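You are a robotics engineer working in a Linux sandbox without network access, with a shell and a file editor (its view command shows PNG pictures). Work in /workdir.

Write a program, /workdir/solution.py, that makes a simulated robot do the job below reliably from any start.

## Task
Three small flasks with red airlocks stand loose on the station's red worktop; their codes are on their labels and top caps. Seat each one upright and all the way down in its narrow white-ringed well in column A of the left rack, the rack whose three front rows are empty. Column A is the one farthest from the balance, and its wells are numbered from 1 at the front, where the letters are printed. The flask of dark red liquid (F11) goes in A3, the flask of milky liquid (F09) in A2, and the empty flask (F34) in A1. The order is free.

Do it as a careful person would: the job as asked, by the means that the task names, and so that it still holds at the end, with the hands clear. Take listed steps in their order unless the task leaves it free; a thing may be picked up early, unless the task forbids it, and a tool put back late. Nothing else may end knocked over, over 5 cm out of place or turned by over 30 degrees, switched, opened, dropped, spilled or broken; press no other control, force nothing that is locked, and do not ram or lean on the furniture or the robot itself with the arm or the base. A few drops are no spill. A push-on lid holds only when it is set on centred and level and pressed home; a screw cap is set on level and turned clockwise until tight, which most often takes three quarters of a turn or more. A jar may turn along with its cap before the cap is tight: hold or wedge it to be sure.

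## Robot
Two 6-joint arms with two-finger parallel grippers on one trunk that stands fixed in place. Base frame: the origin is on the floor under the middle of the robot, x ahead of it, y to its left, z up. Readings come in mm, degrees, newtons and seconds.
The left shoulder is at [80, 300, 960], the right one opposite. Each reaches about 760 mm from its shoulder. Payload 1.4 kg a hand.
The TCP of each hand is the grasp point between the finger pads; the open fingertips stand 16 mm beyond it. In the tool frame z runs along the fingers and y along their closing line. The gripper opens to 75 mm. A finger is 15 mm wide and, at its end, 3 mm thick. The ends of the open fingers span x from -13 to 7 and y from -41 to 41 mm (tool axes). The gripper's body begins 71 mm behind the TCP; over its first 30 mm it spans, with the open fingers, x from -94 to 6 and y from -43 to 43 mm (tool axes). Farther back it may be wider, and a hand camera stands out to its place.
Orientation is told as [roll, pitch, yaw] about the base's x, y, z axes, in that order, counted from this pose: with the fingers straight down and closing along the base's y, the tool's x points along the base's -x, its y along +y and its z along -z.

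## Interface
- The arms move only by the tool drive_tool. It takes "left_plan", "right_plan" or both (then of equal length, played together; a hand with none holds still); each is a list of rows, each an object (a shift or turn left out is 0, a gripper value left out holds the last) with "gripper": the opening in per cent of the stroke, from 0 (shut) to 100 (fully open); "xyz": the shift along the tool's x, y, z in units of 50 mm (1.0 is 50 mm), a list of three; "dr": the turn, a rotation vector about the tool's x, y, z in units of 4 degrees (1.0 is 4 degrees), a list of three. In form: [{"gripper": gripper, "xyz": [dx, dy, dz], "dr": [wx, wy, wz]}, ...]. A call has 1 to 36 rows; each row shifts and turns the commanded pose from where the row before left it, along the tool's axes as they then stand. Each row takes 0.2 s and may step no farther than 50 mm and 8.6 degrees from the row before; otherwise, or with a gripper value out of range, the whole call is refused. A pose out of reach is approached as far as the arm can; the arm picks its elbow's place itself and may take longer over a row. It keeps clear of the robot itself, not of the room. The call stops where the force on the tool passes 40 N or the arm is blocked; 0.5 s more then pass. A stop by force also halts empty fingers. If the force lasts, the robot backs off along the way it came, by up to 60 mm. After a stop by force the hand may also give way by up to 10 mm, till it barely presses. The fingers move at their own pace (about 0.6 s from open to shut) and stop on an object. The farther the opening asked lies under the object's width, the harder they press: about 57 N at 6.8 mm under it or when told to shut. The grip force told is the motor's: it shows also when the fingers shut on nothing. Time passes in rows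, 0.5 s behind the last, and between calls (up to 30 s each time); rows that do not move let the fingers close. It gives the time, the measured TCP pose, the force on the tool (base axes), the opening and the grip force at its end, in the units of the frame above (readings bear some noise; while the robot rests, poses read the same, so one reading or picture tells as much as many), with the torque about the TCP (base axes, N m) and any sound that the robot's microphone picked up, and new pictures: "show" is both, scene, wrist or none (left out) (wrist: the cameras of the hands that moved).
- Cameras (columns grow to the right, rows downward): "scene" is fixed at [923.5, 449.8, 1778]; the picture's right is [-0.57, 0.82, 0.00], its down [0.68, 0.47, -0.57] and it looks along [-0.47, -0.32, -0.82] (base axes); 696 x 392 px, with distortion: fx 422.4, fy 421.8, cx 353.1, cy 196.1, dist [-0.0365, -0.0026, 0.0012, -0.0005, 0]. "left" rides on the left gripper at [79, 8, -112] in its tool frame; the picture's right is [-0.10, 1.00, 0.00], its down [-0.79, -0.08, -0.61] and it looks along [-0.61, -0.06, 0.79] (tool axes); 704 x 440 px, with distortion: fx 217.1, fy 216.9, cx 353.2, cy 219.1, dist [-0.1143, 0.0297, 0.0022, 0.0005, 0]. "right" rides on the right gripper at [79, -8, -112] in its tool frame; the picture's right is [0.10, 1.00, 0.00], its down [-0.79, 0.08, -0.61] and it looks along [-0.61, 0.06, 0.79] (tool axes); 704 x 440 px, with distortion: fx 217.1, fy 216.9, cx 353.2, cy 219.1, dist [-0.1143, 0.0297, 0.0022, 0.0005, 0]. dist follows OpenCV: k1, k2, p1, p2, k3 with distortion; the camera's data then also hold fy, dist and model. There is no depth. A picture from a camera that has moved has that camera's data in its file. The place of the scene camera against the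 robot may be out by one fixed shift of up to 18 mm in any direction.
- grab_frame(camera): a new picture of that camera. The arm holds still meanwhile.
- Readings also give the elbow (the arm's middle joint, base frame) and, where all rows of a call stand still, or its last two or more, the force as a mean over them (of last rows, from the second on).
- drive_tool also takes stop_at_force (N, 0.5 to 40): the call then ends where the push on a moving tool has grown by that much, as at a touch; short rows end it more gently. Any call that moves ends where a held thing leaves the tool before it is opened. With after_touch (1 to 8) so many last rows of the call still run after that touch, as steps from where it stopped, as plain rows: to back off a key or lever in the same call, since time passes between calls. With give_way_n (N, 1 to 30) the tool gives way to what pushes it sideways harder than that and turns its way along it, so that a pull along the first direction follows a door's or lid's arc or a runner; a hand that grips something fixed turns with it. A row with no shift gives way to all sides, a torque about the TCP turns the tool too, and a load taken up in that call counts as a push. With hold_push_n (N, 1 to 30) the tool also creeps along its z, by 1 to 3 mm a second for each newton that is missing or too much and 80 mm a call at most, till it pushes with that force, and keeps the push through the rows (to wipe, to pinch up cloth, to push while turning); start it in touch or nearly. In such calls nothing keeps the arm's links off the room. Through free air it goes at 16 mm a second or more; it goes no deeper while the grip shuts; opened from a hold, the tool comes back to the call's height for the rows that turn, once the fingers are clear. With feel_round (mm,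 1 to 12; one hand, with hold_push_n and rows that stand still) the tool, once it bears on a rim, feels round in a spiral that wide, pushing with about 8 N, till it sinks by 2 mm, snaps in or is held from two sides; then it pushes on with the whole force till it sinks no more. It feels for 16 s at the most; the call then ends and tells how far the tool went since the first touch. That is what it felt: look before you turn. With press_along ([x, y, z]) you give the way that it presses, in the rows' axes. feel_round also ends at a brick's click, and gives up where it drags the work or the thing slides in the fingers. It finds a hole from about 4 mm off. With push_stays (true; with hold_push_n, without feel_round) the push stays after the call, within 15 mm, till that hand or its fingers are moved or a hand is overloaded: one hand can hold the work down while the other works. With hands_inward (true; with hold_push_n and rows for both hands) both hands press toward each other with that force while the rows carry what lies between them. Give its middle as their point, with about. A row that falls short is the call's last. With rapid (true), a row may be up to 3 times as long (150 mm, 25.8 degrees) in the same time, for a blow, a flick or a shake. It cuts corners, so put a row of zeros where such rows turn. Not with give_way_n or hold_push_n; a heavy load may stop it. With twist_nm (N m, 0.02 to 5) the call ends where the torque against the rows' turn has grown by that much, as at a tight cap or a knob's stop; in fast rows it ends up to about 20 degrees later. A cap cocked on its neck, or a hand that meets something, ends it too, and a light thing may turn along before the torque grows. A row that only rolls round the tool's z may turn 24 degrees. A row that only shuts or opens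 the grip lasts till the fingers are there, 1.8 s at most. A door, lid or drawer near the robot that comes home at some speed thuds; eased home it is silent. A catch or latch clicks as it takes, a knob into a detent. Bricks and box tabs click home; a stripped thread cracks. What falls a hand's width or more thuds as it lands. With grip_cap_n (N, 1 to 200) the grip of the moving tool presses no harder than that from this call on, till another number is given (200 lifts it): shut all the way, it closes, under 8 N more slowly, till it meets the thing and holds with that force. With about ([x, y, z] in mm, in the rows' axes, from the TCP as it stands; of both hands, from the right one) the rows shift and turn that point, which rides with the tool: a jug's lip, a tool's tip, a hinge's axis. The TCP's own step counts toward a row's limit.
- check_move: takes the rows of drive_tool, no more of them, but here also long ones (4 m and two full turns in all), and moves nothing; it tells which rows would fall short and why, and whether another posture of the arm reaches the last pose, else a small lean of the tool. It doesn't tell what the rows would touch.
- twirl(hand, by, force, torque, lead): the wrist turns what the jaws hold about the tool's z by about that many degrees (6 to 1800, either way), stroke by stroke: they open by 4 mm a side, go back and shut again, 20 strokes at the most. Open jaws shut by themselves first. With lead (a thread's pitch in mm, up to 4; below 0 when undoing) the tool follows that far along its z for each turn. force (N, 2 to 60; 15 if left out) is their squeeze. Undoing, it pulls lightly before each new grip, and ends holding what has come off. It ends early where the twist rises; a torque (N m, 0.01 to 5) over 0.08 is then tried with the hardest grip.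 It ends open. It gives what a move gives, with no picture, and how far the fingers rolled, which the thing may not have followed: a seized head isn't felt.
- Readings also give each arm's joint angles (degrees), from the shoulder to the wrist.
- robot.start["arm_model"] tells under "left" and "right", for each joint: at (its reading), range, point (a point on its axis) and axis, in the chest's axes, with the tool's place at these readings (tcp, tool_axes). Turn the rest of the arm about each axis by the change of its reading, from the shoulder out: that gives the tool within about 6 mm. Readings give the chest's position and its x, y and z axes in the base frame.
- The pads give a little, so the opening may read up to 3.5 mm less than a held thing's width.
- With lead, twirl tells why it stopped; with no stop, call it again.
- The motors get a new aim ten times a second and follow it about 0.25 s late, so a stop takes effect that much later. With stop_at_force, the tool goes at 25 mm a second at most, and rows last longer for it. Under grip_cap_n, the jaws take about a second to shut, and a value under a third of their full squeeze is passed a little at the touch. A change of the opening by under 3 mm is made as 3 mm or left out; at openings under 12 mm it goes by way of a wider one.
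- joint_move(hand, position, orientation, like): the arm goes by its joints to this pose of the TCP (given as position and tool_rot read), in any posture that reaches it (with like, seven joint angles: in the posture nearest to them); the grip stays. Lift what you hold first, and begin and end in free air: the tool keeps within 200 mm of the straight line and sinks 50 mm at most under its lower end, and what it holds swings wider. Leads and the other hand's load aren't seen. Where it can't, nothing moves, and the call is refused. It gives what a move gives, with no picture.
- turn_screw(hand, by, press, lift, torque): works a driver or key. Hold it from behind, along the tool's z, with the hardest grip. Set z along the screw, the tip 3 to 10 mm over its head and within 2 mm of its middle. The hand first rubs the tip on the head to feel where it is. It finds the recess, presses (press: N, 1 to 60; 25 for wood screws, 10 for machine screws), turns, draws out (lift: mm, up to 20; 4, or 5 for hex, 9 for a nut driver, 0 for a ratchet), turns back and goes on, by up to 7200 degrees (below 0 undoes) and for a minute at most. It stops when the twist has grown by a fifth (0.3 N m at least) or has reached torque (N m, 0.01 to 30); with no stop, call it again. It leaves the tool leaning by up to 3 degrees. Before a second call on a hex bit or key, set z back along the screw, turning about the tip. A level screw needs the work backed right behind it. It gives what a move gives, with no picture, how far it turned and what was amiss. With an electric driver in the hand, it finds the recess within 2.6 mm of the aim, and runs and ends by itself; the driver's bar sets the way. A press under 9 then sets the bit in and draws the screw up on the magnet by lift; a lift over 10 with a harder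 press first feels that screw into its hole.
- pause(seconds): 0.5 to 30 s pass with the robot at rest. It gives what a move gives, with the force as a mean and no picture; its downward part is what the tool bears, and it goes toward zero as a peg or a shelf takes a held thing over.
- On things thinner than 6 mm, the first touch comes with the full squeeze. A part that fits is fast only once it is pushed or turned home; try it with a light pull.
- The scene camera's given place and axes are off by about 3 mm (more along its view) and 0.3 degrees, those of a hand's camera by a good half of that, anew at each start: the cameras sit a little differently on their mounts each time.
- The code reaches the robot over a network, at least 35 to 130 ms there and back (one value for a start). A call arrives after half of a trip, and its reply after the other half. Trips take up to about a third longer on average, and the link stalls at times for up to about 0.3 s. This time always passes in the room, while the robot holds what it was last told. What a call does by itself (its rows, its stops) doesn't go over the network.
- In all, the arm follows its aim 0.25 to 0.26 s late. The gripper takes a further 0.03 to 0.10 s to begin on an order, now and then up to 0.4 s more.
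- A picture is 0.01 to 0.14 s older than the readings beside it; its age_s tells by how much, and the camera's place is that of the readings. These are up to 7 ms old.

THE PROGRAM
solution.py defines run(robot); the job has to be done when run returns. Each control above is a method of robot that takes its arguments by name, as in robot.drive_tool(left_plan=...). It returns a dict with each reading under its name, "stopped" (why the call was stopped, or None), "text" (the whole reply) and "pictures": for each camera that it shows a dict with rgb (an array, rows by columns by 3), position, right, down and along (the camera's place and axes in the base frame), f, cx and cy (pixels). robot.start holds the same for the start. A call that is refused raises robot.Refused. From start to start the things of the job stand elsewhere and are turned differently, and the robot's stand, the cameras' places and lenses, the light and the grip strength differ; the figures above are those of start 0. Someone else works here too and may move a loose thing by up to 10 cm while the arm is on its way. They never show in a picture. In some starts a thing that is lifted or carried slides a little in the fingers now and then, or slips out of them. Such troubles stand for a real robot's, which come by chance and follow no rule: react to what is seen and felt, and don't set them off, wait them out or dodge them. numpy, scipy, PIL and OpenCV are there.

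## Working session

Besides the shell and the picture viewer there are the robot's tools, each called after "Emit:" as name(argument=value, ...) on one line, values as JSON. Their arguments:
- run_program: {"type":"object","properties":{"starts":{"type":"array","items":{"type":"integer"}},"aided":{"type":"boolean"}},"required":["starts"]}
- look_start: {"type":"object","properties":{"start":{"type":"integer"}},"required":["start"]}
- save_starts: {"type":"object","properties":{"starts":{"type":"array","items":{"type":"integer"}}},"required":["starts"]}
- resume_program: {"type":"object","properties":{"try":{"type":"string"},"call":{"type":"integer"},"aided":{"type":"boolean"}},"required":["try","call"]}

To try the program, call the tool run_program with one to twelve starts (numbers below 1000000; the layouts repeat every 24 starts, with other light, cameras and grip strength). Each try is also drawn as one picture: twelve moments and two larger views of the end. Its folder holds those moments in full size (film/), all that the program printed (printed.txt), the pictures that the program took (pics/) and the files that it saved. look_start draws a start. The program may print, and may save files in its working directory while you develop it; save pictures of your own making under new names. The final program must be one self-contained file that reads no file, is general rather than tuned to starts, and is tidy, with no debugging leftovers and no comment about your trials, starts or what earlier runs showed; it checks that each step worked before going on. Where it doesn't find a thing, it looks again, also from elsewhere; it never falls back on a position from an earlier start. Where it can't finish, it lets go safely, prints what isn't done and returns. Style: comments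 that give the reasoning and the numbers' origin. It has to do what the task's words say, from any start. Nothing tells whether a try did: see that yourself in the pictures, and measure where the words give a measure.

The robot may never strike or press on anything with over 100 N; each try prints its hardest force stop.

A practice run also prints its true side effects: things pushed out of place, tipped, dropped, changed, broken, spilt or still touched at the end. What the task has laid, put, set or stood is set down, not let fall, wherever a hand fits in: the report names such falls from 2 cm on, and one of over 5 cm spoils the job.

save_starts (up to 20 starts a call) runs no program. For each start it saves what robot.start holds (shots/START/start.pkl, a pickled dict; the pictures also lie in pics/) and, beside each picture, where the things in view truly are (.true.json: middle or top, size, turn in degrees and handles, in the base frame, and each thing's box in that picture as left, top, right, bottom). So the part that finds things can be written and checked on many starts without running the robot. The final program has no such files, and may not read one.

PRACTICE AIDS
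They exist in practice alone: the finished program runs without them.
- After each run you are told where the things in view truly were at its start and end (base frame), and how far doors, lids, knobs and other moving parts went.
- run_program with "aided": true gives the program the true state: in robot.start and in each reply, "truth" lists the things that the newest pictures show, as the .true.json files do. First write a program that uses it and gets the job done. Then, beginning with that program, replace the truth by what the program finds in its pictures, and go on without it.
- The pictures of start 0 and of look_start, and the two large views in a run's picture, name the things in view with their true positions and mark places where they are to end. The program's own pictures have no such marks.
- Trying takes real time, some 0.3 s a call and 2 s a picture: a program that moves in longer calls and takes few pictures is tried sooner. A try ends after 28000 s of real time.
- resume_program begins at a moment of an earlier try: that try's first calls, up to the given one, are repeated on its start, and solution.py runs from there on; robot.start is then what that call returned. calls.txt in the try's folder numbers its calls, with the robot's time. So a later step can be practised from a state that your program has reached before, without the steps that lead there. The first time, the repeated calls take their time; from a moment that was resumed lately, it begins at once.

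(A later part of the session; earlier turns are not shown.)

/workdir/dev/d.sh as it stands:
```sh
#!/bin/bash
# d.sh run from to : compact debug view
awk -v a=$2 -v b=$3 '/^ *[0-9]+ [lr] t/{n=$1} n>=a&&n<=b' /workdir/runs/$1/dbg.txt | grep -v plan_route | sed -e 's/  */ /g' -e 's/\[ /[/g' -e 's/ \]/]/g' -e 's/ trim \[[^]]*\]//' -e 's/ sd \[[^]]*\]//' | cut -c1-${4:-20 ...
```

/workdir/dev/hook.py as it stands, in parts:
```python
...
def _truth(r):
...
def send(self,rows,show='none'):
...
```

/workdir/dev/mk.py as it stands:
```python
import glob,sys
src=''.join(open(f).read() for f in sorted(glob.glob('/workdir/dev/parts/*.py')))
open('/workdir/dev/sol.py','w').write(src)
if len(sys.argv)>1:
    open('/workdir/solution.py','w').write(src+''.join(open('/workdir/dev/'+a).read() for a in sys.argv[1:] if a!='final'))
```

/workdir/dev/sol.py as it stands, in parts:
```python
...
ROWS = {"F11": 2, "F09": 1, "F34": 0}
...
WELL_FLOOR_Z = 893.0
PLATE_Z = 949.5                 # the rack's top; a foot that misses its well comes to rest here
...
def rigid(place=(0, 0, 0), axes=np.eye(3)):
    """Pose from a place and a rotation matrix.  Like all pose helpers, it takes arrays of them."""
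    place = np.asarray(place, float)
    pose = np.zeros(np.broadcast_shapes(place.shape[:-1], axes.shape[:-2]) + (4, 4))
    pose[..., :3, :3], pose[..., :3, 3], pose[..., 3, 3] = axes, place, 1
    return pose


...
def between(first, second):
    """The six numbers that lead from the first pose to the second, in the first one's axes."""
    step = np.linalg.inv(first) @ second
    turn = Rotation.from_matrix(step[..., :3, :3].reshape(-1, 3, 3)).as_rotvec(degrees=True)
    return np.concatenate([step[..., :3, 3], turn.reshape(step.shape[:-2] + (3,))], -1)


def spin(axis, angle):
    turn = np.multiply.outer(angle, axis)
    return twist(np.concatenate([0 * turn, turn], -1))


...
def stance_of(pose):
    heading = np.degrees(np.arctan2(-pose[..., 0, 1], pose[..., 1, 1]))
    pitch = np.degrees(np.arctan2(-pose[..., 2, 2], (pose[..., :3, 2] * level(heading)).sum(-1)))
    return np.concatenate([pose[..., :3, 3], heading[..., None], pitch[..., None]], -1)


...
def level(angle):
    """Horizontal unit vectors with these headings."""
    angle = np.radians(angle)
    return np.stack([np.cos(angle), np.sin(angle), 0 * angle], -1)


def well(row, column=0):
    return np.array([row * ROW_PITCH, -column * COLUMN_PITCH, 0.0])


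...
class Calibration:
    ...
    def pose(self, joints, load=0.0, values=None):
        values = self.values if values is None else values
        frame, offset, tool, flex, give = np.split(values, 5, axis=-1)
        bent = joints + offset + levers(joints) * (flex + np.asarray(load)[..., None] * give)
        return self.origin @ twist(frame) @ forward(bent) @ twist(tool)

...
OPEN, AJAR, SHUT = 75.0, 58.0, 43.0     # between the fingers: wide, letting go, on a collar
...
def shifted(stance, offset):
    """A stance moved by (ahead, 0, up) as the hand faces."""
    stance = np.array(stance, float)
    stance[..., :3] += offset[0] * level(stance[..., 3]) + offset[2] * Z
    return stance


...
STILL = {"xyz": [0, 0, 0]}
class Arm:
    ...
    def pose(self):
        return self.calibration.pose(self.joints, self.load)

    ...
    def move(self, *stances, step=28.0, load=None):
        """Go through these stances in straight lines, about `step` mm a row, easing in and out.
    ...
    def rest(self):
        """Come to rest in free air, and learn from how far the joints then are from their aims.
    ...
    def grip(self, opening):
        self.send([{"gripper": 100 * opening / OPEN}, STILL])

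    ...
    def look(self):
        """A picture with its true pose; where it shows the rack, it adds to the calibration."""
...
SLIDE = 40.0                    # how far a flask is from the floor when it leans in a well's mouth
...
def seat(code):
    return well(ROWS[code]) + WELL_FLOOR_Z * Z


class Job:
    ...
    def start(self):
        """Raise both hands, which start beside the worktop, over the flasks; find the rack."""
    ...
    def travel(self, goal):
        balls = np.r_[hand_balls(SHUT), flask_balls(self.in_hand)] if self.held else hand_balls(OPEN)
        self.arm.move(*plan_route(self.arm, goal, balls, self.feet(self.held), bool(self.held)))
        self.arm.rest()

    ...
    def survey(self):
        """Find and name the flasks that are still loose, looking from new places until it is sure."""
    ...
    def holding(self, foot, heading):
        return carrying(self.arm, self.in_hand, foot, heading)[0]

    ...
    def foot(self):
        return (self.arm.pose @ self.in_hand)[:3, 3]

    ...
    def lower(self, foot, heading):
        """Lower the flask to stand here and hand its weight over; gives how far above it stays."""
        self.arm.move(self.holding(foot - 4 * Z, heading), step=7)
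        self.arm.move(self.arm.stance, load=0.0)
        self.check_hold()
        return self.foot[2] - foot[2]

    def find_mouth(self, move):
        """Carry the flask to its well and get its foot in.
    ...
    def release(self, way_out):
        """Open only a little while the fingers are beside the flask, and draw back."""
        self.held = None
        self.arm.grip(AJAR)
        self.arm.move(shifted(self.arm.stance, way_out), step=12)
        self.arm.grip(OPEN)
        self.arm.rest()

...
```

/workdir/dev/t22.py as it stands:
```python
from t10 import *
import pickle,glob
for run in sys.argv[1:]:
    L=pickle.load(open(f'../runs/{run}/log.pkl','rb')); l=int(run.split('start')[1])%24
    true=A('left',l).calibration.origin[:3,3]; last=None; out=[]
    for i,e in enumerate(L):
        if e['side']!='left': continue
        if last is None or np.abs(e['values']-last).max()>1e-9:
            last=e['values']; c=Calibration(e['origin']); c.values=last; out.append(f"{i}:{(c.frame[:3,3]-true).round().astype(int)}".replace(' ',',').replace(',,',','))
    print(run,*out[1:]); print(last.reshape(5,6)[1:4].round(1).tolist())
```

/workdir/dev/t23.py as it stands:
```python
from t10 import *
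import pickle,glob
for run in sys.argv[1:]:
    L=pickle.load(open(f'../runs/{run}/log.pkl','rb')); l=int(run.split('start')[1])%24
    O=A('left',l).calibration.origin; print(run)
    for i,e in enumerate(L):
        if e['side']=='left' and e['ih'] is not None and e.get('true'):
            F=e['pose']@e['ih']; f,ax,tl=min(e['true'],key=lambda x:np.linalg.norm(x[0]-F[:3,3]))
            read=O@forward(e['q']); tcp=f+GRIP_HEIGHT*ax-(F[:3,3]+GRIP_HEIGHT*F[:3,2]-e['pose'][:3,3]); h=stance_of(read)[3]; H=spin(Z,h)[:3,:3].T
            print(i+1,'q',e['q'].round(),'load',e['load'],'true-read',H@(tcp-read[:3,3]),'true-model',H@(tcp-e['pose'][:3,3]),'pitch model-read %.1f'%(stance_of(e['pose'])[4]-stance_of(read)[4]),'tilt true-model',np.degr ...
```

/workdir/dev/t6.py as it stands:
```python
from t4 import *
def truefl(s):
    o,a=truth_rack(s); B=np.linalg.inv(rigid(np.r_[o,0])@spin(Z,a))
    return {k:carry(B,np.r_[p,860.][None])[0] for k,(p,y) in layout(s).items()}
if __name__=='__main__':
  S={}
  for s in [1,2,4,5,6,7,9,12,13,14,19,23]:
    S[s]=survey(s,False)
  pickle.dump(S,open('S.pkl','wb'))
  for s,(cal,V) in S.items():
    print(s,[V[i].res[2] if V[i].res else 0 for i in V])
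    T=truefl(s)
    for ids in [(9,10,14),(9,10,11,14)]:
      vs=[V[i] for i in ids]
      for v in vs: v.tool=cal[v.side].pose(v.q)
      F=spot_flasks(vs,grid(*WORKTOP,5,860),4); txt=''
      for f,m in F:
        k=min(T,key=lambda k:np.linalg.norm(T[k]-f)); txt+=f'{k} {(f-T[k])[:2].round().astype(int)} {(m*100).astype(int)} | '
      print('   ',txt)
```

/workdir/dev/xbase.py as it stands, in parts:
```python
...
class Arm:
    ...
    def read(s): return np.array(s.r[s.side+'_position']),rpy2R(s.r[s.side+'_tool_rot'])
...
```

```bash
cd /workdir/dev; cat t10.py; python t23.py 026_start23 025_start23; python t22.py 026_start23; ls ../runs/026_start23; cat ../runs/026_start23/printed.txt; python - <<'E'
import pickle
s=pickle.load(open('/workdir/shots/23/start.pkl','rb'))
import pprint
for k,v in s.items():
    if k not in('pictures','text'): print(k,v if k!='arm_model' else '')
pprint.pprint(s['arm_model']['left'],width=200)
E
```

```text
from t6 import *
class A:
    def __init__(s,side,l):
        o,a=truth_rack(l); s.calibration=Calibration(np.linalg.inv(rigid(np.r_[o,0])@spin(Z,a))@rigid(ARM_ORIGIN[side]))
if __name__=='__main__':
  for l in range(24):
    arm=A('left',l); T=truefl(l); t=time.time(); res=[]; memo={}
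    W={k:well(r)+WELL_FLOOR_Z*Z for k,r in ROWS.items()}
    for order in itertools.permutations(T):
        ms=[]
        for i,k in enumerate(order):
            key=(k,frozenset(order[:i]))
            if key not in memo: memo[key]=plan_move(arm,T[k],W[k],[W[j] for j in order[:i]]+[T[j] for j in order[i+1:]])
            ms.append(memo[key])
        res.append((sum(m.cost for m in ms),order,ms))
    res.sort(key=lambda r:r[0]); c,order,ms=res[0]; a=truth_rack(l)[1]
    print(l,' | '.join(f'{k} c{m.cost:.1f} th{m.grasp[4]:.0f} pick{m.grasp[3]+a:.0f} put{m.heading+a:.0f} b{m.retreat[0]:.0f}' for k,m in zip(order,ms)),'next %.1f'%res[1][0],'t%.1f'%(time.time()-t))
026_start23
57 q [-20. -24. 142. -11.   0.   1.] load 3.3 true-read [-16.3  -8.7  24.4] true-model [2.6 1.  0.4] pitch model-read -6.2 tilt true-model [0.3 0.1]
64 q [-6. 57. 31.  6. -7.  1.] load 3.3 true-read [-34.7  -2.3  21.8] true-model [-9.4 -1.1  0.8] pitch model-read -5.9 tilt true-model [0.3 0.4]
70 q [-6. 58. 38.  1. -7.  0.] load 0.0 true-read [-29.4  -0.3  24.7] true-model [-5.3  0.8  3.8] pitch model-read -5.9 tilt true-model [-2.5  0.2]
97 q [ -2. -13. 130.  -6.  -1.   0.] load 1.7 true-read [-16.   -2.3  25.6] true-model [ 4.4 -1.   1. ] pitch model-read -6.3 tilt true-model [ 0.1 -0.6]
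102 q [-5. 44. 39. 27. -1.  1.] load 1.7 true-read [-20.2  -2.4  22.4] true-model [-0.9  0.1  0.6] pitch model-read -5.9 tilt true-model [ 0.2 -0.6]
106 q [-6. 41. 66.  4. -1.  1.] load 0.0 true-read [-17.2  -1.4  25.6] true-model [3.2 0.1 4.2] pitch model-read -5.9 tilt true-model [ 0.  -0.6]
026_start23 8:[-11,-5,,1] 12:[-21,-1,,4] 16:[-24,,0,,4] 22:[-25,-1,-1] 26:[-27,-1,,0] 29:[-30,-1,,0] 33:[-30,,0,,0] 36:[-29,-1,-1] 39:[-29,-2,,0] 49:[-26,-3,,1] 53:[-24,-3,,0] 80:[-24,-3,,0] 83:[-24,-3,,0] 89:[-25,-3,,1] 102:[-26,-4,-1] 112:[-26,-3,,0]
[[-0.1, 0.0, -0.6, -5.7, -0.0, -0.4], [0.2, 2.1, -6.8, 0.4, -0.2, -0.7], [-0.0, 1.0, 1.5, -1.2, 3.5, -0.2]]
calls.txt
dbg.txt
film
film.png
log.pkl
pics
printed.txt
solution.py
F11 is not found, or it or its well is out of reach
NOT DONE: F11 in A3
F09 is seated in A2
F34 is seated in A1
stopped None
time_s 0.0
left_position [380.4, 406.7, 889.6]
left_tool_rot [-0.4, -0.3, -0.7]
left_ft_force [0.5, -0.3, -0.8]
left_wrist_torque [-0.03, -0.01, 0.03]
left_width 74.9
left_gripper_force 0.2
left_joint angles [-16.4, 26.0, 0.0, 93.2, 60.7, 89.6, -17.1]
left_elbow [189.9, 337.8, 1197.2]
right_position [398.6, -299.9, 885.7]
right_tool_rot [-0.4, -0.4, 0.5]
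right_ft_force [0.2, 0.4, -0.6]
right_wrist_torque [-0.01, 0.02, -0.01]
right_width 74.9
right_gripper_force 0.1
right_joint angles [0.2, 26.6, 0.0, 93.2, 59.8, 90.4, -0.3]
right_elbow [198.0, -299.0, 1195.9]
chest position [0.1, 0.0, 959.9]
chest axes [[1.0, 0.0, 0.0], [0.0, 1.0, 0.0], [0.0, 0.0, 1.0]]
arm_model 
{'at': [-16.43, 26.03, 0.0, 93.17, 60.65, 89.58, -17.09],
 'axis': [[0.0, 0.0, -1.0], [-0.2829, 0.9592, 0.0], [0.0, 0.0, 0.0], [-0.2829, 0.9592, 0.0], [-0.2829, 0.9592, 0.0], [0.9592, 0.2829, 0.0026], [-0.0045, 0.0062, 1.0]],
 'point': [[60.0, 300.0, -40.9], [79.2, 305.6, 0.0], [79.2, 305.6, 0.0], [190.3, 338.4, 237.2], [423.5, 407.2, 170.1], [461.6, 418.4, 96.2], [423.8, 407.0, 60.8]],
 'range': [[-148.0, 173.0], [-88.0, 118.0], [0.0, 0.0], [2.0, 175.0], [-88.0, 88.0], [2.0, 178.0], [-118.0, 118.0]],
 'slides': [False, False, False, False, False, False, False],
 'tcp': [380.4, 406.7, -70.4],
 'tool_axes': [[-0.9999, 0.0114, -0.0046], [0.0115, 0.9999, -0.0062], [0.0045, -0.0062, -1.0]]}Traceback (most recent call last):
  File "/workdir/dev/t23.py", line 4, in <module>
    L=pickle.load(open(f'../runs/{run}/log.pkl','rb')); l=int(run.split('start')[1])%24
                  ~~~~^^^^^^^^^^^^^^^^^^^^^^^^^^^^^^^
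FileNotFoundError: [Errno 2] No such file or directory: '../runs/025_start23/log.pkl'
```

Emit:
look_start(start=23)

```text
time_s: 0.0
left_position: [380.4, 406.7, 889.6]
left_tool_rot: [-0.4, -0.3, -0.7]
left_ft_force: [0.5, -0.3, -0.8]
left_wrist_torque: [-0.03, -0.01, 0.03]
left_width: 74.9
left_gripper_force: 0.2
left_joint angles: [-16.4, 26.0, 0.0, 93.2, 60.7, 89.6, -17.1]
left_elbow: [189.9, 337.8, 1197.2]
right_position: [398.6, -299.9, 885.7]
right_tool_rot: [-0.4, -0.4, 0.5]
right_ft_force: [0.2, 0.4, -0.6]
right_wrist_torque: [-0.01, 0.02, -0.01]
right_width: 74.9
right_gripper_force: 0.1
right_joint angles: [0.2, 26.6, 0.0, 93.2, 59.8, 90.4, -0.3]
right_elbow: [198.0, -299.0, 1195.9]
chest position: [0.1, 0.0, 959.9]
chest axes: [[1.0, 0.0, 0.0], [0.0, 1.0, 0.0], [0.0, 0.0, 1.0]]
pictures: runs/027_start23/pics/000_scene.png, runs/027_start23/pics/000_right.png, runs/027_start23/pics/000_left.png
```

View /workdir/runs/027_start23/pics/000_scene.png

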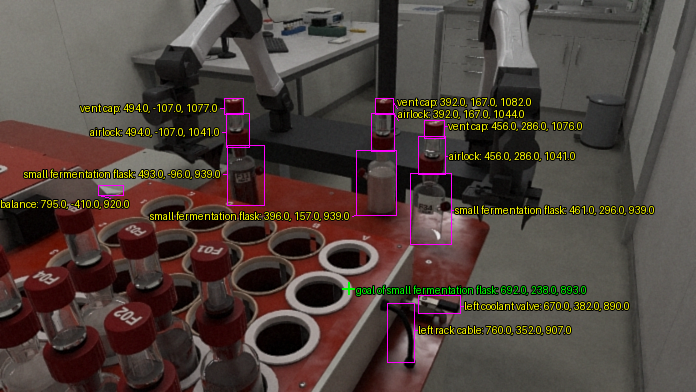

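```bash
cd /workdir; python - <<'E'
import json,glob
for s in (23,0,10):
    f=glob.glob(f'shots/{s}/pics/*scene*.true.json')+glob.glob(f'shots/{s}/*scene*.true.json')
    t=json.load(open(f[0])); t=t['things'] if isinstance(t,dict) else t
    print(s)
    for e in t:
        if 'well' in e['name'] and ' A' not in e['name']: continue
        print('  ',{k:v for k,v in e.items() if k!='box'})
    if s==23: pass
    break
E
dev/d.sh 026_start23 58 78 260
```

```text
23
   {'name': 'small fermentation flask', 'centre': [493.0, -96.0, 939.0], 'size': [58.0, 80.0, 159.0], 'yaw': -173.0, 'tilt': 0, 'foot_top_z': [860.0, 1019.0]}
   {'name': 'small fermentation flask', 'centre': [396.0, 157.0, 939.0], 'size': [58.0, 80.0, 159.0], 'yaw': 23.0, 'tilt': 0, 'foot_top_z': [860.0, 1019.0]}
   {'name': 'small fermentation flask', 'centre': [461.0, 296.0, 939.0], 'size': [58.0, 80.0, 159.0], 'yaw': 152.0, 'tilt': 0, 'foot_top_z': [860.0, 1019.0]}
   {'name': 'left rack well A1', 'top': [692.0, 238.0, 893.0], 'size': [64.0, 64.0], 'yaw': -90.0}
   {'name': 'airlock', 'centre': [456.0, 286.0, 1041.0], 'size': [44.0, 44.0, 83.0], 'yaw': 152.0, 'tilt': 0, 'foot_top_z': [999.0, 1082.0]}
   {'name': 'vent cap', 'centre': [456.0, 286.0, 1076.0], 'size': [32.0, 32.0, 22.0], 'yaw': 152.0, 'tilt': 0, 'foot_top_z': [1065.0, 1087.0]}
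   {'name': 'airlock', 'centre': [494.0, -107.0, 1041.0], 'size': [44.0, 44.0, 84.0], 'yaw': -173.0, 'tilt': 0, 'foot_top_z': [999.0, 1083.0]}
   {'name': 'airlock', 'centre': [392.0, 167.0, 1044.0], 'size': [44.0, 44.0, 89.0], 'yaw': 23.0, 'tilt': 0, 'foot_top_z': [999.0, 1089.0]}
   {'name': 'vent cap', 'centre': [494.0, -107.0, 1077.0], 'size': [32.0, 32.0, 22.0], 'yaw': -173.0, 'tilt': 0, 'foot_top_z': [1066.0, 1088.0]}
   {'name': 'left coolant valve', 'centre': [670.0, 382.0, 890.0], 'handles': [[670.0, 387.0, 891.0]], 'moves': 'turns', 'axis': [0.0, 0.0, 1.0], 'pivot': [670.0, 351.0, 890.0], 'now': 0.0, 'shut_open': [0.0, 90.0]}
   {'name': 'vent cap', 'centre': [392.0, 167.0, 1082.0], 'size': [32.0, 32.0, 22.0], 'yaw': 23.0, 'tilt': 0, 'foot_top_z': [1071.0, 1093.0]}
   {'name': 'balance test key', 'centre': [683.0, -491.0, 928.0], 'handles': [[682.0, -491.0, 930.0]], 'moves': 'slides', 'axis': [0.35, 0.0, -0.94], 'now': -0.0, 'shut_open': [0.0, 2.0]}
   {'name': 'balance log key', 'centre': [680.0, -520.0, 916.0], 'handles': [[679.0, -520.0, 918.0]], 'moves': 'slides', 'axis': [0.18, 0.0, -0.98], 'now': -0.0, 'shut_open': [0.0, 2.0]}
   {'name': 'left rack cable', 'centre': [760.0, 352.0, 907.0], 'corners': [[770.0, 365.0, 869.0], [766.0, 364.0, 888.0], [750.0, 324.0, 930.0], [750.0, 324.0, 930.0]], 'top_z': 930.0}
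   {'name': 'balance', 'centre': [795.0, -410.0, 920.0], 'size': [242.0, 336.0, 81.0], 'yaw': -90.0, 'tilt': 0, 'foot_top_z': [880.0, 961.0]}
 58 l t104 step/insert/find_mouth/travel n24 at [82.6 3.1 969.1] h1 p0.6 miss [-3.4 3.1 -5.5] lag 55 e [0.1 1.8 -4. 3.8 0.1 0.4] w42.5
 59 l t104 step/insert/find_mouth/travel n1 at [88.9 1.5 982.] h1 p-1.7 miss [2.9 1.5 7.4] lag 48 e [0.1 1.2 -3.4 1.6 0.1 0.3] w42.5
 60 l t105 step/insert/find_mouth/travel n1 at [90. 1.5 985.2] h1 p-2.1 miss [4. 1.4 10.6] lag 45 e [0.1 1.3 -3.9 1.6 0.1 0.2] w42.5
 61 l t106 step/insert/find_mouth/travel n1 at [88.8 1.8 980.7] h1 p-1.6 miss [2.9 1.8 6.2] lag 49 e [0.1 1.3 -3.3 1.5 0.1 0.3] w42.5
 62 l t107 step/insert/find_mouth/travel n1 at [88.6 2. 980.6] h1 p-1.5 miss [2.6 2. 6.] lag 49 e [0.1 1.4 -3.6 1.8 0.1 0.3] w42.5
 63 l t108 step/insert/find_mouth/travel n1 at [88.6 2. 980.5] h1 p-1.5 miss [2.6 2. 5.9] lag 49 e [0.1 1.4 -3.6 1.8 0.1 0.3] w42.5
 64 l t108 step/insert/find_mouth/check_hold n1 at [88.6 2. 980.4] h1 p-1.5 miss [2.6 2. 5.8] lag 49 e [0.1 1.4 -3.5 1.7 0.1 0.3] w42.5
 TRUE-model: foot [-10. -2.2 0.6] collar [-9.4 -1.1 0.8] tilt [-11.1 0.2] foot at [78.6 -0.3 981.] IH [0.2 -1.4 -10.4]
 rack None
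 measure_flask [88.6 1.7 980.7] change [0. -0.3 0.3 0. -0. 0.] share 0.25
 65 l t111 step/insert/find_mouth/enter n9 at [91.8 -0.2 948.1] h1 p-0.9 miss [5.8 -0.2 20.6] lag 24 e [-0. -1.6 1.2 -2.5 -0.2 0.2] w42.5
 66 l t114 step/insert/find_mouth/enter n11 at [92.7 -1.4 938.7] h1 p0.5 miss [9.7 -1.5 11.2] lag 29 e [0. 0.4 -0.9 -2.1 0.2 -0.] w42.5
 67 l t117 step/insert/find_mouth/enter n15 at [90.2 -1.1 937.4] h1 p0.4 miss [9.2 -1.1 9.8] lag 44 e [0.1 -0.2 0.8 -3.2 0.4 -0.] w42.5
 68 l t118 step/insert/bed/lower n4 at [92.4 -0.5 938.6] h1 p0.4 miss [5.4 -0.5 9.6] lag 43 e [0.1 0. -0.6 -1. 0.3 -0.2] w42.5
 69 l t120 step/insert/bed/lower n4 at [88. -1.1 927.] h1 p1.7 miss [0.9 -1.1 -2.1] lag 4 e [0.1 -0.3 1.4 -1.3 0.4 -0.3] w42.5
 70 l t121 step/insert/bed/lower/check_hold n1 at [87.7 -0. 925.9] h1 p1.8 miss [0.7 -0. -3.1] lag 3 e [0.2 -0.4 1.6 -1.4 0.4 -0.3] w42.5
 TRUE-model: foot [1.5 0.3 5.] collar [-5.2 0.8 3.8] tilt [-10.7 0.5] foot at [89.2 0.3 930.9] IH [-2.8 0.1 -6.5]
 rack None
 measure_flask [87.8 -0. 925.2] change [0. -0. -0.7 -0. -0. 0.] share 0.23
 71 l t122 step/insert/release n2 at [66.8 1.4 1076.9] h1 p2.0 miss [-0.1 1.1 -4.1] lag 2 e [0.1 -0.4 1.8 -1.3 0.2 -0.2] w58.3
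 72 l t125 step/insert/release n11 at [22.5 1.8 1178.5] h1 p2.2 miss [0.7 1.8 -2.6] lag 13 e [0.2 0.1 0.1 0.1 0.2 -0.1] w58.3
 73 l t126 step/insert/release n2 at [20.8 2. 1180.1] h1 p2.1 miss [-1.1 2. -0.9] lag 11 e [0.2 -1. 1.9 -0.8 0.3 -0.1] w74.9
 74 l t126 step/insert/release n1 at [21.1 2.1 1180.6] h1 p1.9 miss [-0.7 2.1 -0.4] lag 2 e [0.2 -0.8 1.6 -0.8 0.3 -0.1] w74.9
 75 l t127 step/insert/release n1 at [21.1 2.1 1180.6] h1 p1.9 miss [-0.7 2.1 -0.4] lag 2 e [0.2 -0.8 1.6 -0.8 0.3 -0.1] w74.9
 76 l t128 step/insert/inspect n1 at [21.1 2.1 1180.6] h1 p1.9 miss [-0.7 2.1 -0.4] lag 2 e [0.2 -0.8 1.6 -0.8 0.3 -0.1] w74.9
 TRUE [88.9 -1.8 892.5] [-236.3 48.5 859.5] [-197.5 -344.9 859.5]
 rack None
 measure_flask [90.4 -3. 894.] change [1.4 -3. -9. 0. 0. 0.] share 0.25
 plan_look [-350.0, -47.0, 1195.0, -21.0, 41.0]
 77 l t133 step/survey/travel n18 at [-351.2 -46.4 1194.8] h-21 p40.4 miss [-1.6 0.3 -0.2] lag 5 e [0.3 -0.7 0.8 -0.4 0.5 0.5] w74.9
 78 l t134 step/survey/travel n1 at [-350.8 -46.4 1197.3] h-21 p40.3 miss [-1.2 0.5 2.2] lag 3 e [0.2 -0.3 -0.1 0. 0.2 0.3] w74.9
```

```bash
cd /workdir; cat > dev/x5.py <<'E'


# ======================= experiment: forced lean
_LEAN=[20.,25.,30.]
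MOUTH_LEAN=40
def carrying(arm,in_hand,foot,heading):
    lean=0. if foot[0]<-60 else _LEAN[int(round(foot[0]/89))]
    shift=(3+max(PLATE_Z-5-foot[2],0)*np.tan(np.radians(lean)))*(lean>0)
    poses=rigid(foot)@spin(Z,heading)@rigid(shift*X)@spin(Y,-lean)@np.linalg.inv(in_hand)
    st=stance_of(poses)
    return st, lean+0*st[...,0]
def insert(self,code,move):
    self.find_mouth(move)
    self.lower(move.goal,move.heading)
    self.loose.pop(code,None); self.seated[code]=seat(code); self.held=None
    self.arm.grip(AJAR)
    for k in range(2):
        r=self.arm.robot.drive_tool(left_plan=[STILL],show='both')
        print(code,[(f.round().tolist(),np.degrees(ax).round().tolist(),t) for f,ax,t in _truth(r) if f[0]>-60 and f[0]<230], r['text'].count('thud'))
    self.release(move.retreat)
    r=self.arm.robot.drive_tool(left_plan=[STILL],show='both')
    print(code,'after',[(f.round().tolist(),t) for f,ax,t in _truth(r) if f[0]>-60 and f[0]<230])
Job.insert=insert
E
python dev/mk.py hook.py x5.py; cd dev; python - <<'E'
exec(open('t15.py').read().split('if __name__')[0][:0])
print(open('t15.py').read())
E
```

```text
# Job.plan on all layouts
from t10 import *
class B(A):
    post=Arm.post
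for l in map(int,sys.argv[1:]) if sys.argv[1:] else range(24):
    J=Job.__new__(Job); J.left=B('left',l); J.right=B('right',l); J.left.side='left'; J.right.side='right'; J.loose=truefl(l); J.seated={}; out=[]; t=time.time()
    for code in ('F11','F09','F34'):
        for _ in range(4):
            k,m=J.plan(code,seat(code)) or J.plan(code,seat(code)+SLIDE*Z) or (0,None)
            if m is None: out.append(f'{code} imp'); break
            out.append(f'{m.arm.side[0]} {k} c{m.cost:.1f} th{m.grasp[4]:.0f}'+(f' ->{m.goal[:2]}' if m.goal[2]==TABLE_Z else ' slide'*int(m.goal[2]>900)))
            if m.goal[2]==TABLE_Z: J.loose[k]=m.goal
            else: J.seated[k]=seat(k); del J.loose[k]; break
    print(l,' | '.join(out),'t%.0f'%(time.time()-t))
```

Emit:
run_program(starts=[0], aided=true)

```text
start 0: the program ran to its end; ended at 208 s after 131 calls; force stops 0; side effects: none; picture: runs/028_start0/film.png
truly, at the start (base frame, mm): small fermentation flask middle [516.0, -97.0, 939.0], turned -30.0 degrees; left rack well A3 top [659.0, 430.0, 893.0], turned -45.0 degrees; small fermentation flask middle [407.0, 46.0, 939.0], turned -70.0 degrees; left rack well A2 top [596.0, 367.0, 893.0], turned -45.0 degrees; small fermentation flask middle [379.0, 195.0, 939.0], turned 19.0 degrees; left rack well A1 top [533.0, 304.0, 893.0], turned -45.0 degrees; left coolant valve middle [416.0, 390.0, 890.0], turned to 0.0 degrees (shut 0.0, open 90.0); airlock middle [375.0, 206.0, 1041.0], turned 19.0 degrees; vent cap middle [375.0, 206.0, 1076.0], turned 19.0 degrees; left rack cable middle [500.0, 433.0, 907.0]; airlock middle [522.0, -88.0, 1041.0], turned -30.0 degrees; airlock middle [417.0, 49.0, 1044.0], turned -70.0 degrees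; vent cap middle [522.0, -88.0, 1077.0], turned -30.0 degrees; vent cap middle [417.0, 49.0, 1082.0], turned -70.0 degrees
truly, at the end (base frame, mm): small fermentation flask middle [631.0, 413.0, 1004.0], turned 6.0 degrees; small fermentation flask middle [567.0, 355.0, 1002.0], turned -29.0 degrees; small fermentation flask middle [520.0, 295.0, 1004.0], turned 37.0 degrees; left rack well A1 top [533.0, 304.0, 893.0], turned -45.0 degrees; vent cap middle [472.0, 303.0, 1133.0], turned 37.0 degrees; airlock middle [483.0, 303.0, 1099.0], turned 37.0 degrees; vent cap middle [515.0, 360.0, 1135.0], turned -29.0 degrees; airlock middle [530.0, 361.0, 1100.0], turned -29.0 degrees; vent cap middle [565.0, 409.0, 1124.0], turned 6.0 degrees; airlock middle [581.0, 413.0, 1093.0], turned 6.0 degrees; left coolant valve middle [416.0, 390.0, 890.0], turned to 0.0 degrees (shut 0.0, open 90.0); left rack cable middle [500.0, 433.0, 907.0]
truly, parts that move: left coolant valve turns from 0 (shut) to 90 (open) degrees: 0 at the start, 0 to 0 on the way, 0 at the end; balance tare key slides from 0 (shut) to 2 (open) mm: -0 at the start, -0 to -0 on the way, -0 at the end; balance power key slides from 0 (shut) to 2 (open) mm: -0 at the start, -0 to -0 on the way, -0 at the end
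F11 [([186.0, -4.0, 934.0], [-24.0, 15.0, 50.0], 29)] 0
F11 [([186.0, -4.0, 934.0], [-24.0, 15.0, 50.0], 29)] 0
F11 after [([186.0, -4.0, 934.0], 29)]
F09 [([95.0, -5.0, 929.0], [-18.0, 14.0, 53.0], 24), ([186.0, -4.0, 934.0], [-24.0, 15.0, 50.0], 29)] 0
F09 [([95.0, -5.0, 929.0], [-18.0, 14.0, 53.0], 24), ([186.0, -4.0, 934.0], [-24.0, 15.0, 50.0], 29)] 0
F09 after [([95.0, -5.0, 929.0], 24), ([186.0, -4.0, 934.0], 29)]
F34 [([3.0, -3.0, 928.0], [-13.0, 12.0, 55.0], 18), ([95.0, -5.0, 929.0], [-17.0, 15.0, 53.0], 23), ([186.0, -4.0, 934.0], [-24.0, 15.0, 50.0], 29)] 0
F34 [([3.0, -3.0, 928.0], [-13.0, 12.0, 55.0], 18), ([95.0, -5.0, 929.0], [-17.0, 15.0, 53.0], 23), ([186.0, -4.0, 934.0], [-24.0, 15.0, 50.0], 29)] 0
F34 after [([3.0, -3.0, 928.0], 18), ([95.0, -5.0, 929.0], 23), ([186.0, -4.0, 934.0], 29)]
NOT DONE: F11 in A3
NOT DONE: F09 in A2
NOT DONE: F34 in A1
```

```bash
cd /workdir; cat > dev/x5.py <<'E'


# ======================= experiment: forced lean
_LEAN=[33.,35.,39.]
MOUTH_LEAN=50
def carrying(arm,in_hand,foot,heading):
    lean=0. if foot[0]<-60 else _LEAN[int(round(foot[0]/89))]
    shift=(max(PLATE_Z-5-foot[2],0)*np.tan(np.radians(lean)))*(lean>0)
    poses=rigid(foot)@spin(Z,heading)@rigid(shift*X)@spin(Y,-lean)@np.linalg.inv(in_hand)
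    st=stance_of(poses)
    return st, lean+0*st[...,0]
def plan_move(arm,foot,goal,others,_p=plan_move):
    m=_p(arm,foot,goal*[1,1,0]+WELL_FLOOR_Z*Z if 0 else goal,others); print(m.cost,m.grasp,m.heading)
    return m._replace(cost=0)
def insert(self,code,move):
    def tell(tag):
        r=self.arm.robot.drive_tool(left_plan=[STILL],show='both')
        T=[(f.round().tolist(),t) for f,ax,t in _truth(r) if abs(f[0]-move.goal[0])<40]
        tip=(self.arm.pose@[0,0,16,1])[:3]-well(ROWS[code])
        print(code,tag,T,'tip',(tip@spin(Z,move.heading)[:3,:3]).round(),'thud'*r['text'].count('thud')); return T
    move=move._replace(goal=seat(code)+SLIDE*Z)
    mouth=np.r_[move.goal[:2],PLATE_Z]
    self.travel(self.holding(mouth+35*Z,move.heading)); tell('above')
    self.lower(move.goal,move.heading); tell('in')
    self.loose.pop(code,None); self.seated[code]=seat(code); self.held=None
    self.arm.grip(AJAR); tell('open')
    self.arm.move(shifted(self.arm.stance,(-55,0,10)),step=10); self.arm.grip(0); tell('back')
    for x in (-120,-100,-85,-78,-72,-68,-64,-60,-56,-52,-48,-44):
        self.arm.move(np.r_[well(ROWS[code])+(x-16)*level(move.heading)+1060*Z,move.heading,8],step=8)
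        T=tell(x)
        if T and T[0][0][2]<900: break
    self.arm.move(shifted(self.arm.stance,(-30,0,0)),shifted(self.arm.stance,(-50,0,110)),step=12); self.arm.grip(OPEN)
Job.insert=insert
E
python dev/mk.py hook.py x5.py
```

```text
(no output)
```

Emit:
run_program(starts=[0], aided=true)

```text
start 0: the program ran to its end; ended at 250 s after 171 calls; force stops 0; side effects: none; picture: runs/029_start0/film.png
truly, at the start (base frame, mm): small fermentation flask middle [516.0, -97.0, 939.0], turned -30.0 degrees; left rack well A3 top [659.0, 430.0, 893.0], turned -45.0 degrees; small fermentation flask middle [407.0, 46.0, 939.0], turned -70.0 degrees; left rack well A2 top [596.0, 367.0, 893.0], turned -45.0 degrees; small fermentation flask middle [379.0, 195.0, 939.0], turned 19.0 degrees; left rack well A1 top [533.0, 304.0, 893.0], turned -45.0 degrees; left coolant valve middle [416.0, 390.0, 890.0], turned to 0.0 degrees (shut 0.0, open 90.0); airlock middle [375.0, 206.0, 1041.0], turned 19.0 degrees; vent cap middle [375.0, 206.0, 1076.0], turned 19.0 degrees; left rack cable middle [500.0, 433.0, 907.0]; airlock middle [522.0, -88.0, 1041.0], turned -30.0 degrees; airlock middle [417.0, 49.0, 1044.0], turned -70.0 degrees; vent cap middle [522.0, -88.0, 1077.0], turned -30.0 degrees; vent cap middle [417.0, 49.0, 1082.0], turned -70.0 degrees
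truly, at the end (base frame, mm): small fermentation flask middle [652.0, 420.0, 972.0], turned -41.0 degrees; small fermentation flask middle [597.0, 356.0, 972.0], turned -6.0 degrees; small fermentation flask middle [542.0, 298.0, 972.0], turned 54.0 degrees; left rack well A1 top [533.0, 304.0, 893.0], turned -45.0 degrees; vent cap middle [533.0, 305.0, 1109.0], turned 54.0 degrees; airlock middle [533.0, 305.0, 1074.0], turned 54.0 degrees; vent cap middle [598.0, 367.0, 1115.0], turned -6.0 degrees; airlock middle [598.0, 367.0, 1077.0], turned -6.0 degrees; left coolant valve middle [416.0, 390.0, 890.0], turned to 0.0 degrees (shut 0.0, open 90.0); left rack cable middle [500.0, 433.0, 907.0]; vent cap middle [660.0, 429.0, 1110.0], turned -41.0 degrees; airlock middle [660.0, 429.0, 1074.0], turned -41.0 degrees
truly, parts that move: left coolant valve turns from 0 (shut) to 90 (open) degrees: 0 at the start, 0 to 0 on the way, 0 at the end; balance tare key slides from 0 (shut) to 2 (open) mm: -0 at the start, -0 to -0 on the way, -0 at the end; balance power key slides from 0 (shut) to 2 (open) mm: -0 at the start, -0 to -0 on the way, -0 at the end
2059.882538180479 [-284.  -268.  1012.5  -69.8   30. ] -77.92014402123117
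F11 above [([181.0, -2.0, 982.0], 39)] tip [ -81.    2. 1105.] 
F11 in [([181.0, -12.0, 938.0], 39)] tip [ -71.   -1. 1059.] 
F11 open [([181.0, -12.0, 938.0], 39)] tip [ -72.   -2. 1059.] 
F11 back [([181.0, -12.0, 938.0], 39)] tip [-124.    1. 1062.] 
F11 -120 [([181.0, -12.0, 938.0], 39)] tip [-119.    0. 1059.] 
F11 -100 [([181.0, -11.0, 936.0], 36)] tip [-103.    1. 1059.] 
F11 -85 [([179.0, -10.0, 933.0], 31)] tip [ -92.    4. 1068.] 
F11 -78 [([180.0, -7.0, 928.0], 24)] tip [ -80.    4. 1070.] 
F11 -72 [([180.0, -6.0, 926.0], 21)] tip [ -74.    2. 1066.] 
F11 -68 [([181.0, -6.0, 925.0], 20)] tip [ -69.    0. 1058.] 
F11 -64 [([177.0, -1.0, 893.0], 0)] tip [ -65.    0. 1060.] 
2045.410350797498 [-264.   -96.  1012.5  -80.2   30. ] -18.035325073653112
F09 above [([91.0, 1.0, 974.0], 34)] tip [ -69.    3. 1106.] 
F09 in [([99.0, -4.0, 932.0], 35)] tip [ -60.    3. 1064.] 
F09 open [([99.0, -4.0, 932.0], 35)] tip [ -60.    3. 1064.] 
F09 back [([99.0, -4.0, 932.0], 35)] tip [-116.    4. 1069.] 
F09 -120 [([99.0, -4.0, 932.0], 35)] tip [-119.    0. 1061.] 
F09 -100 [([100.0, -3.0, 932.0], 34)] tip [-100.   -1. 1060.] 
F09 -85 [([98.0, -4.0, 929.0], 27)] tip [ -85.   -3. 1068.] 
F09 -78 [([95.0, -2.0, 927.0], 23)] tip [ -78.   -3. 1069.] 
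F09 -72 [([95.0, -4.0, 925.0], 22)] tip [ -72.    0. 1058.] 
F09 -68 [([95.0, -3.0, 924.0], 20)] tip [ -68.   -0. 1059.] 
F09 -64 [([91.0, -1.0, 893.0], 0)] tip [ -65.   -0. 1059.] 
1016.7750145865799 [-184.    40.  1012.5  -62.3   30. ] -34.656609660907705
F34 above [([2.0, 2.0, 995.0], 33)] tip [ -67.    4. 1120.] 
F34 in [([7.0, -5.0, 940.0], 33)] tip [ -57.    3. 1065.] 
F34 open [([7.0, -5.0, 940.0], 33)] tip [ -57.    2. 1066.] 
F34 back [([7.0, -5.0, 940.0], 33)] tip [-113.    3. 1069.] 
F34 -120 [([7.0, -5.0, 940.0], 33)] tip [-121.    1. 1059.] 
F34 -100 [([7.0, -5.0, 940.0], 33)] tip [-100.   -0. 1055.] 
F34 -85 [([6.0, -4.0, 937.0], 28)] tip [ -86.   -1. 1058.] 
F34 -78 [([5.0, -4.0, 934.0], 24)] tip [ -78.   -1. 1060.] 
F34 -72 [([4.0, -4.0, 932.0], 22)] tip [ -72.   -1. 1058.] 
F34 -68 [([4.0, -4.0, 932.0], 21)] tip [ -69.    0. 1055.] 
F34 -64 [([4.0, -3.0, 929.0], 19)] tip [ -64.    1. 1055.] 
F34 -60 [([1.0, 1.0, 894.0], 0)] tip [ -60.   -0. 1056.] 
NOT DONE: F11 in A3
NOT DONE: F09 in A2
NOT DONE: F34 in A1
```

```bash
cd /workdir; cat > dev/x6.py <<'E'


# ======================= experiment: camera touch and reach
def work(self):
    self.start(); self.survey(); arm=self.arm
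    for st in ([20,0,1130,-4,28],[60,0,1130,-4,20],[80,0,1120,-4,14]):
        arm.move(np.array(st,float)+[-30,0,40,0,0]); arm.move(st); arm.rest()
        before=arm.pose; n=len(arm.calibration.sightings); arm.look()
        print(st,arm.joints,len(arm.calibration.sightings)-n,before[:3,3],arm.pose[:3,3],between(arm.pose,arm.calibration.sightings[-1][2]),arm.calibration.values.reshape(5,6)[:4].round(1).tolist())
    arm.move([60,-45,1110,-8,-8]); arm.rest()
    for z in range(1085,1025,-7):
        arm.move([60,-45,z,-8,-8],step=5); print(z,stance_of(arm.pose),arm.reply['left_ft_force'])
    arm.robot.drive_tool(left_plan=[STILL],show='both')
    arm.move([60,-45,1120,-8,-8]); arm.move([40,0,1120,-4,-15]); arm.grip(0)
    arm.move([130,0,1125,-4,-20],step=10)
    for k in range(6):
        arm.send([STILL]); print(arm.joints,arm.aim,stance_of(arm.pose),(arm.pose@[0,0,16,1])[:3])
    arm.robot.drive_tool(left_plan=[STILL],show='both')
    arm.move([40,0,1120,-4,-15]); print(arm.joints,arm.aim,stance_of(arm.pose))
Job.work=work
E
python dev/mk.py hook.py x6.py
```

```text
(no output)
```

Emit:
run_program(starts=[23], aided=true)

```text
start 23: the program ran to its end; ended at 42 s after 26 calls; force stops 0; side effects: none; picture: runs/030_start23/film.png
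truly, at the start (base frame, mm): small fermentation flask middle [493.0, -96.0, 939.0], turned -173.0 degrees; small fermentation flask middle [396.0, 157.0, 939.0], turned 23.0 degrees; small fermentation flask middle [461.0, 296.0, 939.0], turned 152.0 degrees; left rack well A1 top [692.0, 238.0, 893.0], turned -90.0 degrees; airlock middle [456.0, 286.0, 1041.0], turned 152.0 degrees; vent cap middle [456.0, 286.0, 1076.0], turned 152.0 degrees; airlock middle [494.0, -107.0, 1041.0], turned -173.0 degrees; airlock middle [392.0, 167.0, 1044.0], turned 23.0 degrees; vent cap middle [494.0, -107.0, 1077.0], turned -173.0 degrees; left coolant valve middle [670.0, 382.0, 890.0], turned to 0.0 degrees (shut 0.0, open 90.0); vent cap middle [392.0, 167.0, 1082.0], turned 23.0 degrees; balance test key middle [683.0, -491.0, 928.0], slid to -0.0 (shut 0.0, open 2.0); balance log key middle [680.0, -520.0, 916.0], slid to -0.0 (shut 0.0, open 2.0); left rack cable middle [760.0, 352.0, 907.0]; balance middle [795.0, -410.0, 920.0], turned -90.0 degrees
truly, at the end (base frame, mm): small fermentation flask middle [493.0, -96.0, 939.0], turned -173.0 degrees; small fermentation flask middle [396.0, 157.0, 939.0], turned 23.0 degrees; small fermentation flask middle [461.0, 296.0, 939.0], turned 152.0 degrees; vent cap middle [456.0, 286.0, 1076.0], turned 152.0 degrees; airlock middle [456.0, 286.0, 1041.0], turned 152.0 degrees; vent cap middle [392.0, 167.0, 1082.0], turned 23.0 degrees; vent cap middle [494.0, -107.0, 1077.0], turned -173.0 degrees; airlock middle [392.0, 167.0, 1044.0], turned 23.0 degrees; airlock middle [494.0, -107.0, 1041.0], turned -173.0 degrees; left rack cable middle [760.0, 352.0, 907.0]; vent cap middle [959.0, 237.0, 1113.0], turned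 113.0 degrees; left coolant valve middle [670.0, 382.0, 890.0], turned to 0.0 degrees (shut 0.0, open 90.0); airlock middle [959.0, 237.0, 1076.0], turned 113.0 degrees; vent cap middle [960.0, 150.0, 1110.0], turned 108.0 degrees; airlock middle [960.0, 150.0, 1074.0], turned 108.0 degrees; vent cap middle [959.0, 61.0, 1113.0], turned 109.0 degrees
truly, parts that move: left coolant valve turns from 0 (shut) to 90 (open) degrees: 0 at the start, 0 to 0 on the way, 0 at the end; balance test key slides from 0 (shut) to 2 (open) mm: -0 at the start, -0 to -0 on the way, -0 at the end; balance log key slides from 0 (shut) to 2 (open) mm: -0 at the start, -0 to -0 on the way, -0 at the end
the left arm stopped: stopped in row 16 (left hand): the arm was blocked; the commanded pose is now the measured one
NOT DONE: F11 in A3
NOT DONE: F09 in A2
NOT DONE: F34 in A1
```

```bash
cd /workdir; dev/d.sh 030_start23 12 30 230; tail -4 runs/030_start23/calls.txt | cut -c1-300
```

```text
 12 l t20 start/travel n6 at [-118.8 16.7 1172.6] h-4 p23.6 miss [-1.2 -0.2 3.3] lag 4 e [0. -0.3 -0.2 0.1 0.1 0.1] w74.9
 13 l t21 start/travel n1 at [-118.7 16.7 1173.1] h-4 p23.4 miss [-1.2 -0.3 3.8] lag 2 e [-0. -0.4 0.1 -0.1 0.1 0.1] w74.9
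 14 l t22 start n1 at [-118.7 16.6 1173.] h-4 p23.5 miss [-1.1 -0.3 3.7] lag 2 e [-0. -0.3 -0.1 0. 0.1 0.1] w74.9
 TRUE [-236.3 48.5 859.5] [-300.5 -70.8 859.5] [-197.5 -344.9 859.5]
 rack n405 innov [1.1 -1.2 -2.6 0.2 0. 0.1]
 plan_look [-454.0, -120.0, 1163.0, -2.0, 36.0]
 15 l t26 survey/travel n15 at [-453.4 -121.2 1161.9] h-2 p35.5 miss [0.7 -0.9 -0.8] lag 1 e [0. 0.1 0.2 -0.4 0.1 0.2] w74.9
 16 l t26 survey/travel n1 at [-454.6 -121.7 1161.5] h-2 p35.5 miss [-0.5 -1.5 -1.2] lag 2 e [-0.3 0.1 0.2 -0.2 -0.1 -0.2] w74.9
 17 l t27 survey/travel n1 at [-454.6 -121.7 1161.5] h-2 p35.5 miss [-0.5 -1.5 -1.2] lag 2 e [-0.3 0.1 0.2 -0.2 -0.1 -0.2] w74.9
 18 l t28 survey n1 at [-454.6 -121.7 1161.5] h-2 p35.5 miss [-0.5 -1.5 -1.2] lag 2 e [-0.3 0.1 0.2 -0.2 -0.1 -0.2] w74.9
 TRUE [-300.5 -70.8 859.5] [-236.3 48.5 859.5] [-197.5 -344.9 859.5]
 rack n298 innov [1.5 -7.7 -2.2 0.9 1.4 -1.]
 spot_flasks [([-232.0, 52.0, 860.0], [65.0]), ([-288.0, -68.0, 860.0], [60.0]), ([-196.0, -348.0, 860.0], [56.0])]
 body_colour [0.25999999046325684, 0.5400000214576721]
 body_colour [0.6000000238418579, 0.8600000143051147]
 body_colour [-0.6899999976158142, 0.3100000023841858]
 plan_look [-354.0, 97.0, 1173.0, -36.0, 27.0]
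 19 l t31 survey/travel n12 at [-353.1 96.2 1173.8] h-36 p27.1 miss [0.6 0.1 0.3] lag 1 e [-0.1 0.3 -0.4 0.2 0.1 -0.4] w74.9
 20 l t32 survey/travel n1 at [-352.9 96.9 1174.2] h-36 p27.0 miss [0.4 0.8 0.7] lag 1 e [-0. 0.2 -0.3 -0.1 -0.1 -0.3] w74.9
 21 l t33 survey n1 at [-352.9 97.1 1174.1] h-36 p27.0 miss [0.3 0.9 0.6] lag 1 e [0. 0.2 -0.3 -0.1 -0.1 -0.3] w74.9
 TRUE [-236.3 48.5 859.5] [-300.5 -70.8 859.5] [-197.5 -344.9 859.5]
 rack n325 innov [2.8 1.9 2.6 -0.1 0.5 0.1]
 spot_flasks [([-236.0, 48.0, 860.0], [64.0, 58.0]), ([-200.0, -348.0, 860.0], [54.0, 45.0]), ([-296.0, -72.0, 860.0], [54.0, 40.0])]
 body_colour [0.2800000011920929, 0.550000011920929]
 body_colour [-0.6100000143051147, 0.33000001311302185]
 body_colour None
 plan_look [-410.0, 34.0, 1158.0, -11.0, 51.0]
 22 l t36 survey/travel n8 at [-409.2 36.1 1156.6] h-11 p50.9 miss [0.6 2.1 -1.7] lag 2 e [0.6 0.2 0.2 -0.1 0.4 0.5] w74.9
 23 l t36 survey/travel n1 at [-409.6 35.8 1157.] h-11 p50.7 miss [0.3 1.7 -1.2] lag 2 e [0.5 -0. 0.3 -0.2 0.3 0.6] w74.9
 24 l t37 survey n1 at [-409.6 35.7 1157.] h-11 p50.7 miss [0.3 1.6 -1.2] lag 2 e [0.4 -0. 0.3 -0.2 0.3 0.5] w74.9
 TRUE [-300.5 -70.8 859.5] [-236.3 48.5 859.5] [-197.5 -344.9 859.5]
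 rack n307 innov [-1.7 -1.8 -2.2 -0.3 0.2 -0.4]
 spot_flasks [([-236.0, 48.0, 860.0], [64.0, 58.0, 54.0]), ([-200.0, -348.0, 860.0], [54.0, 45.0, 53.0]), ([-296.0, -72.0, 860.0], [54.0, 40.0, 55.0])]
 body_colour [0.33000001311302185, 0.550000011920929]
 body_colour [-0.6600000262260437, 0.3100000023841858]
 body_colour [0.46000000834465027, 0.8500000238418579]
 STOP the left arm stopped: stopped in row 16 (left hand): the arm was blocked; the commanded pose is now the measured one
 25 l t42 n16 at [-55.8 7.3 1078.4] h-4 p36.2 miss [-3.8 1. -2.6] lag 6 e [0.1 -0.4 0.6 0.9 -0. -0.] w74.9
23 36.3 s drive_tool
24 37.1 s drive_tool
25 41.7 s drive_tool
26 42.4 s joint_move
```

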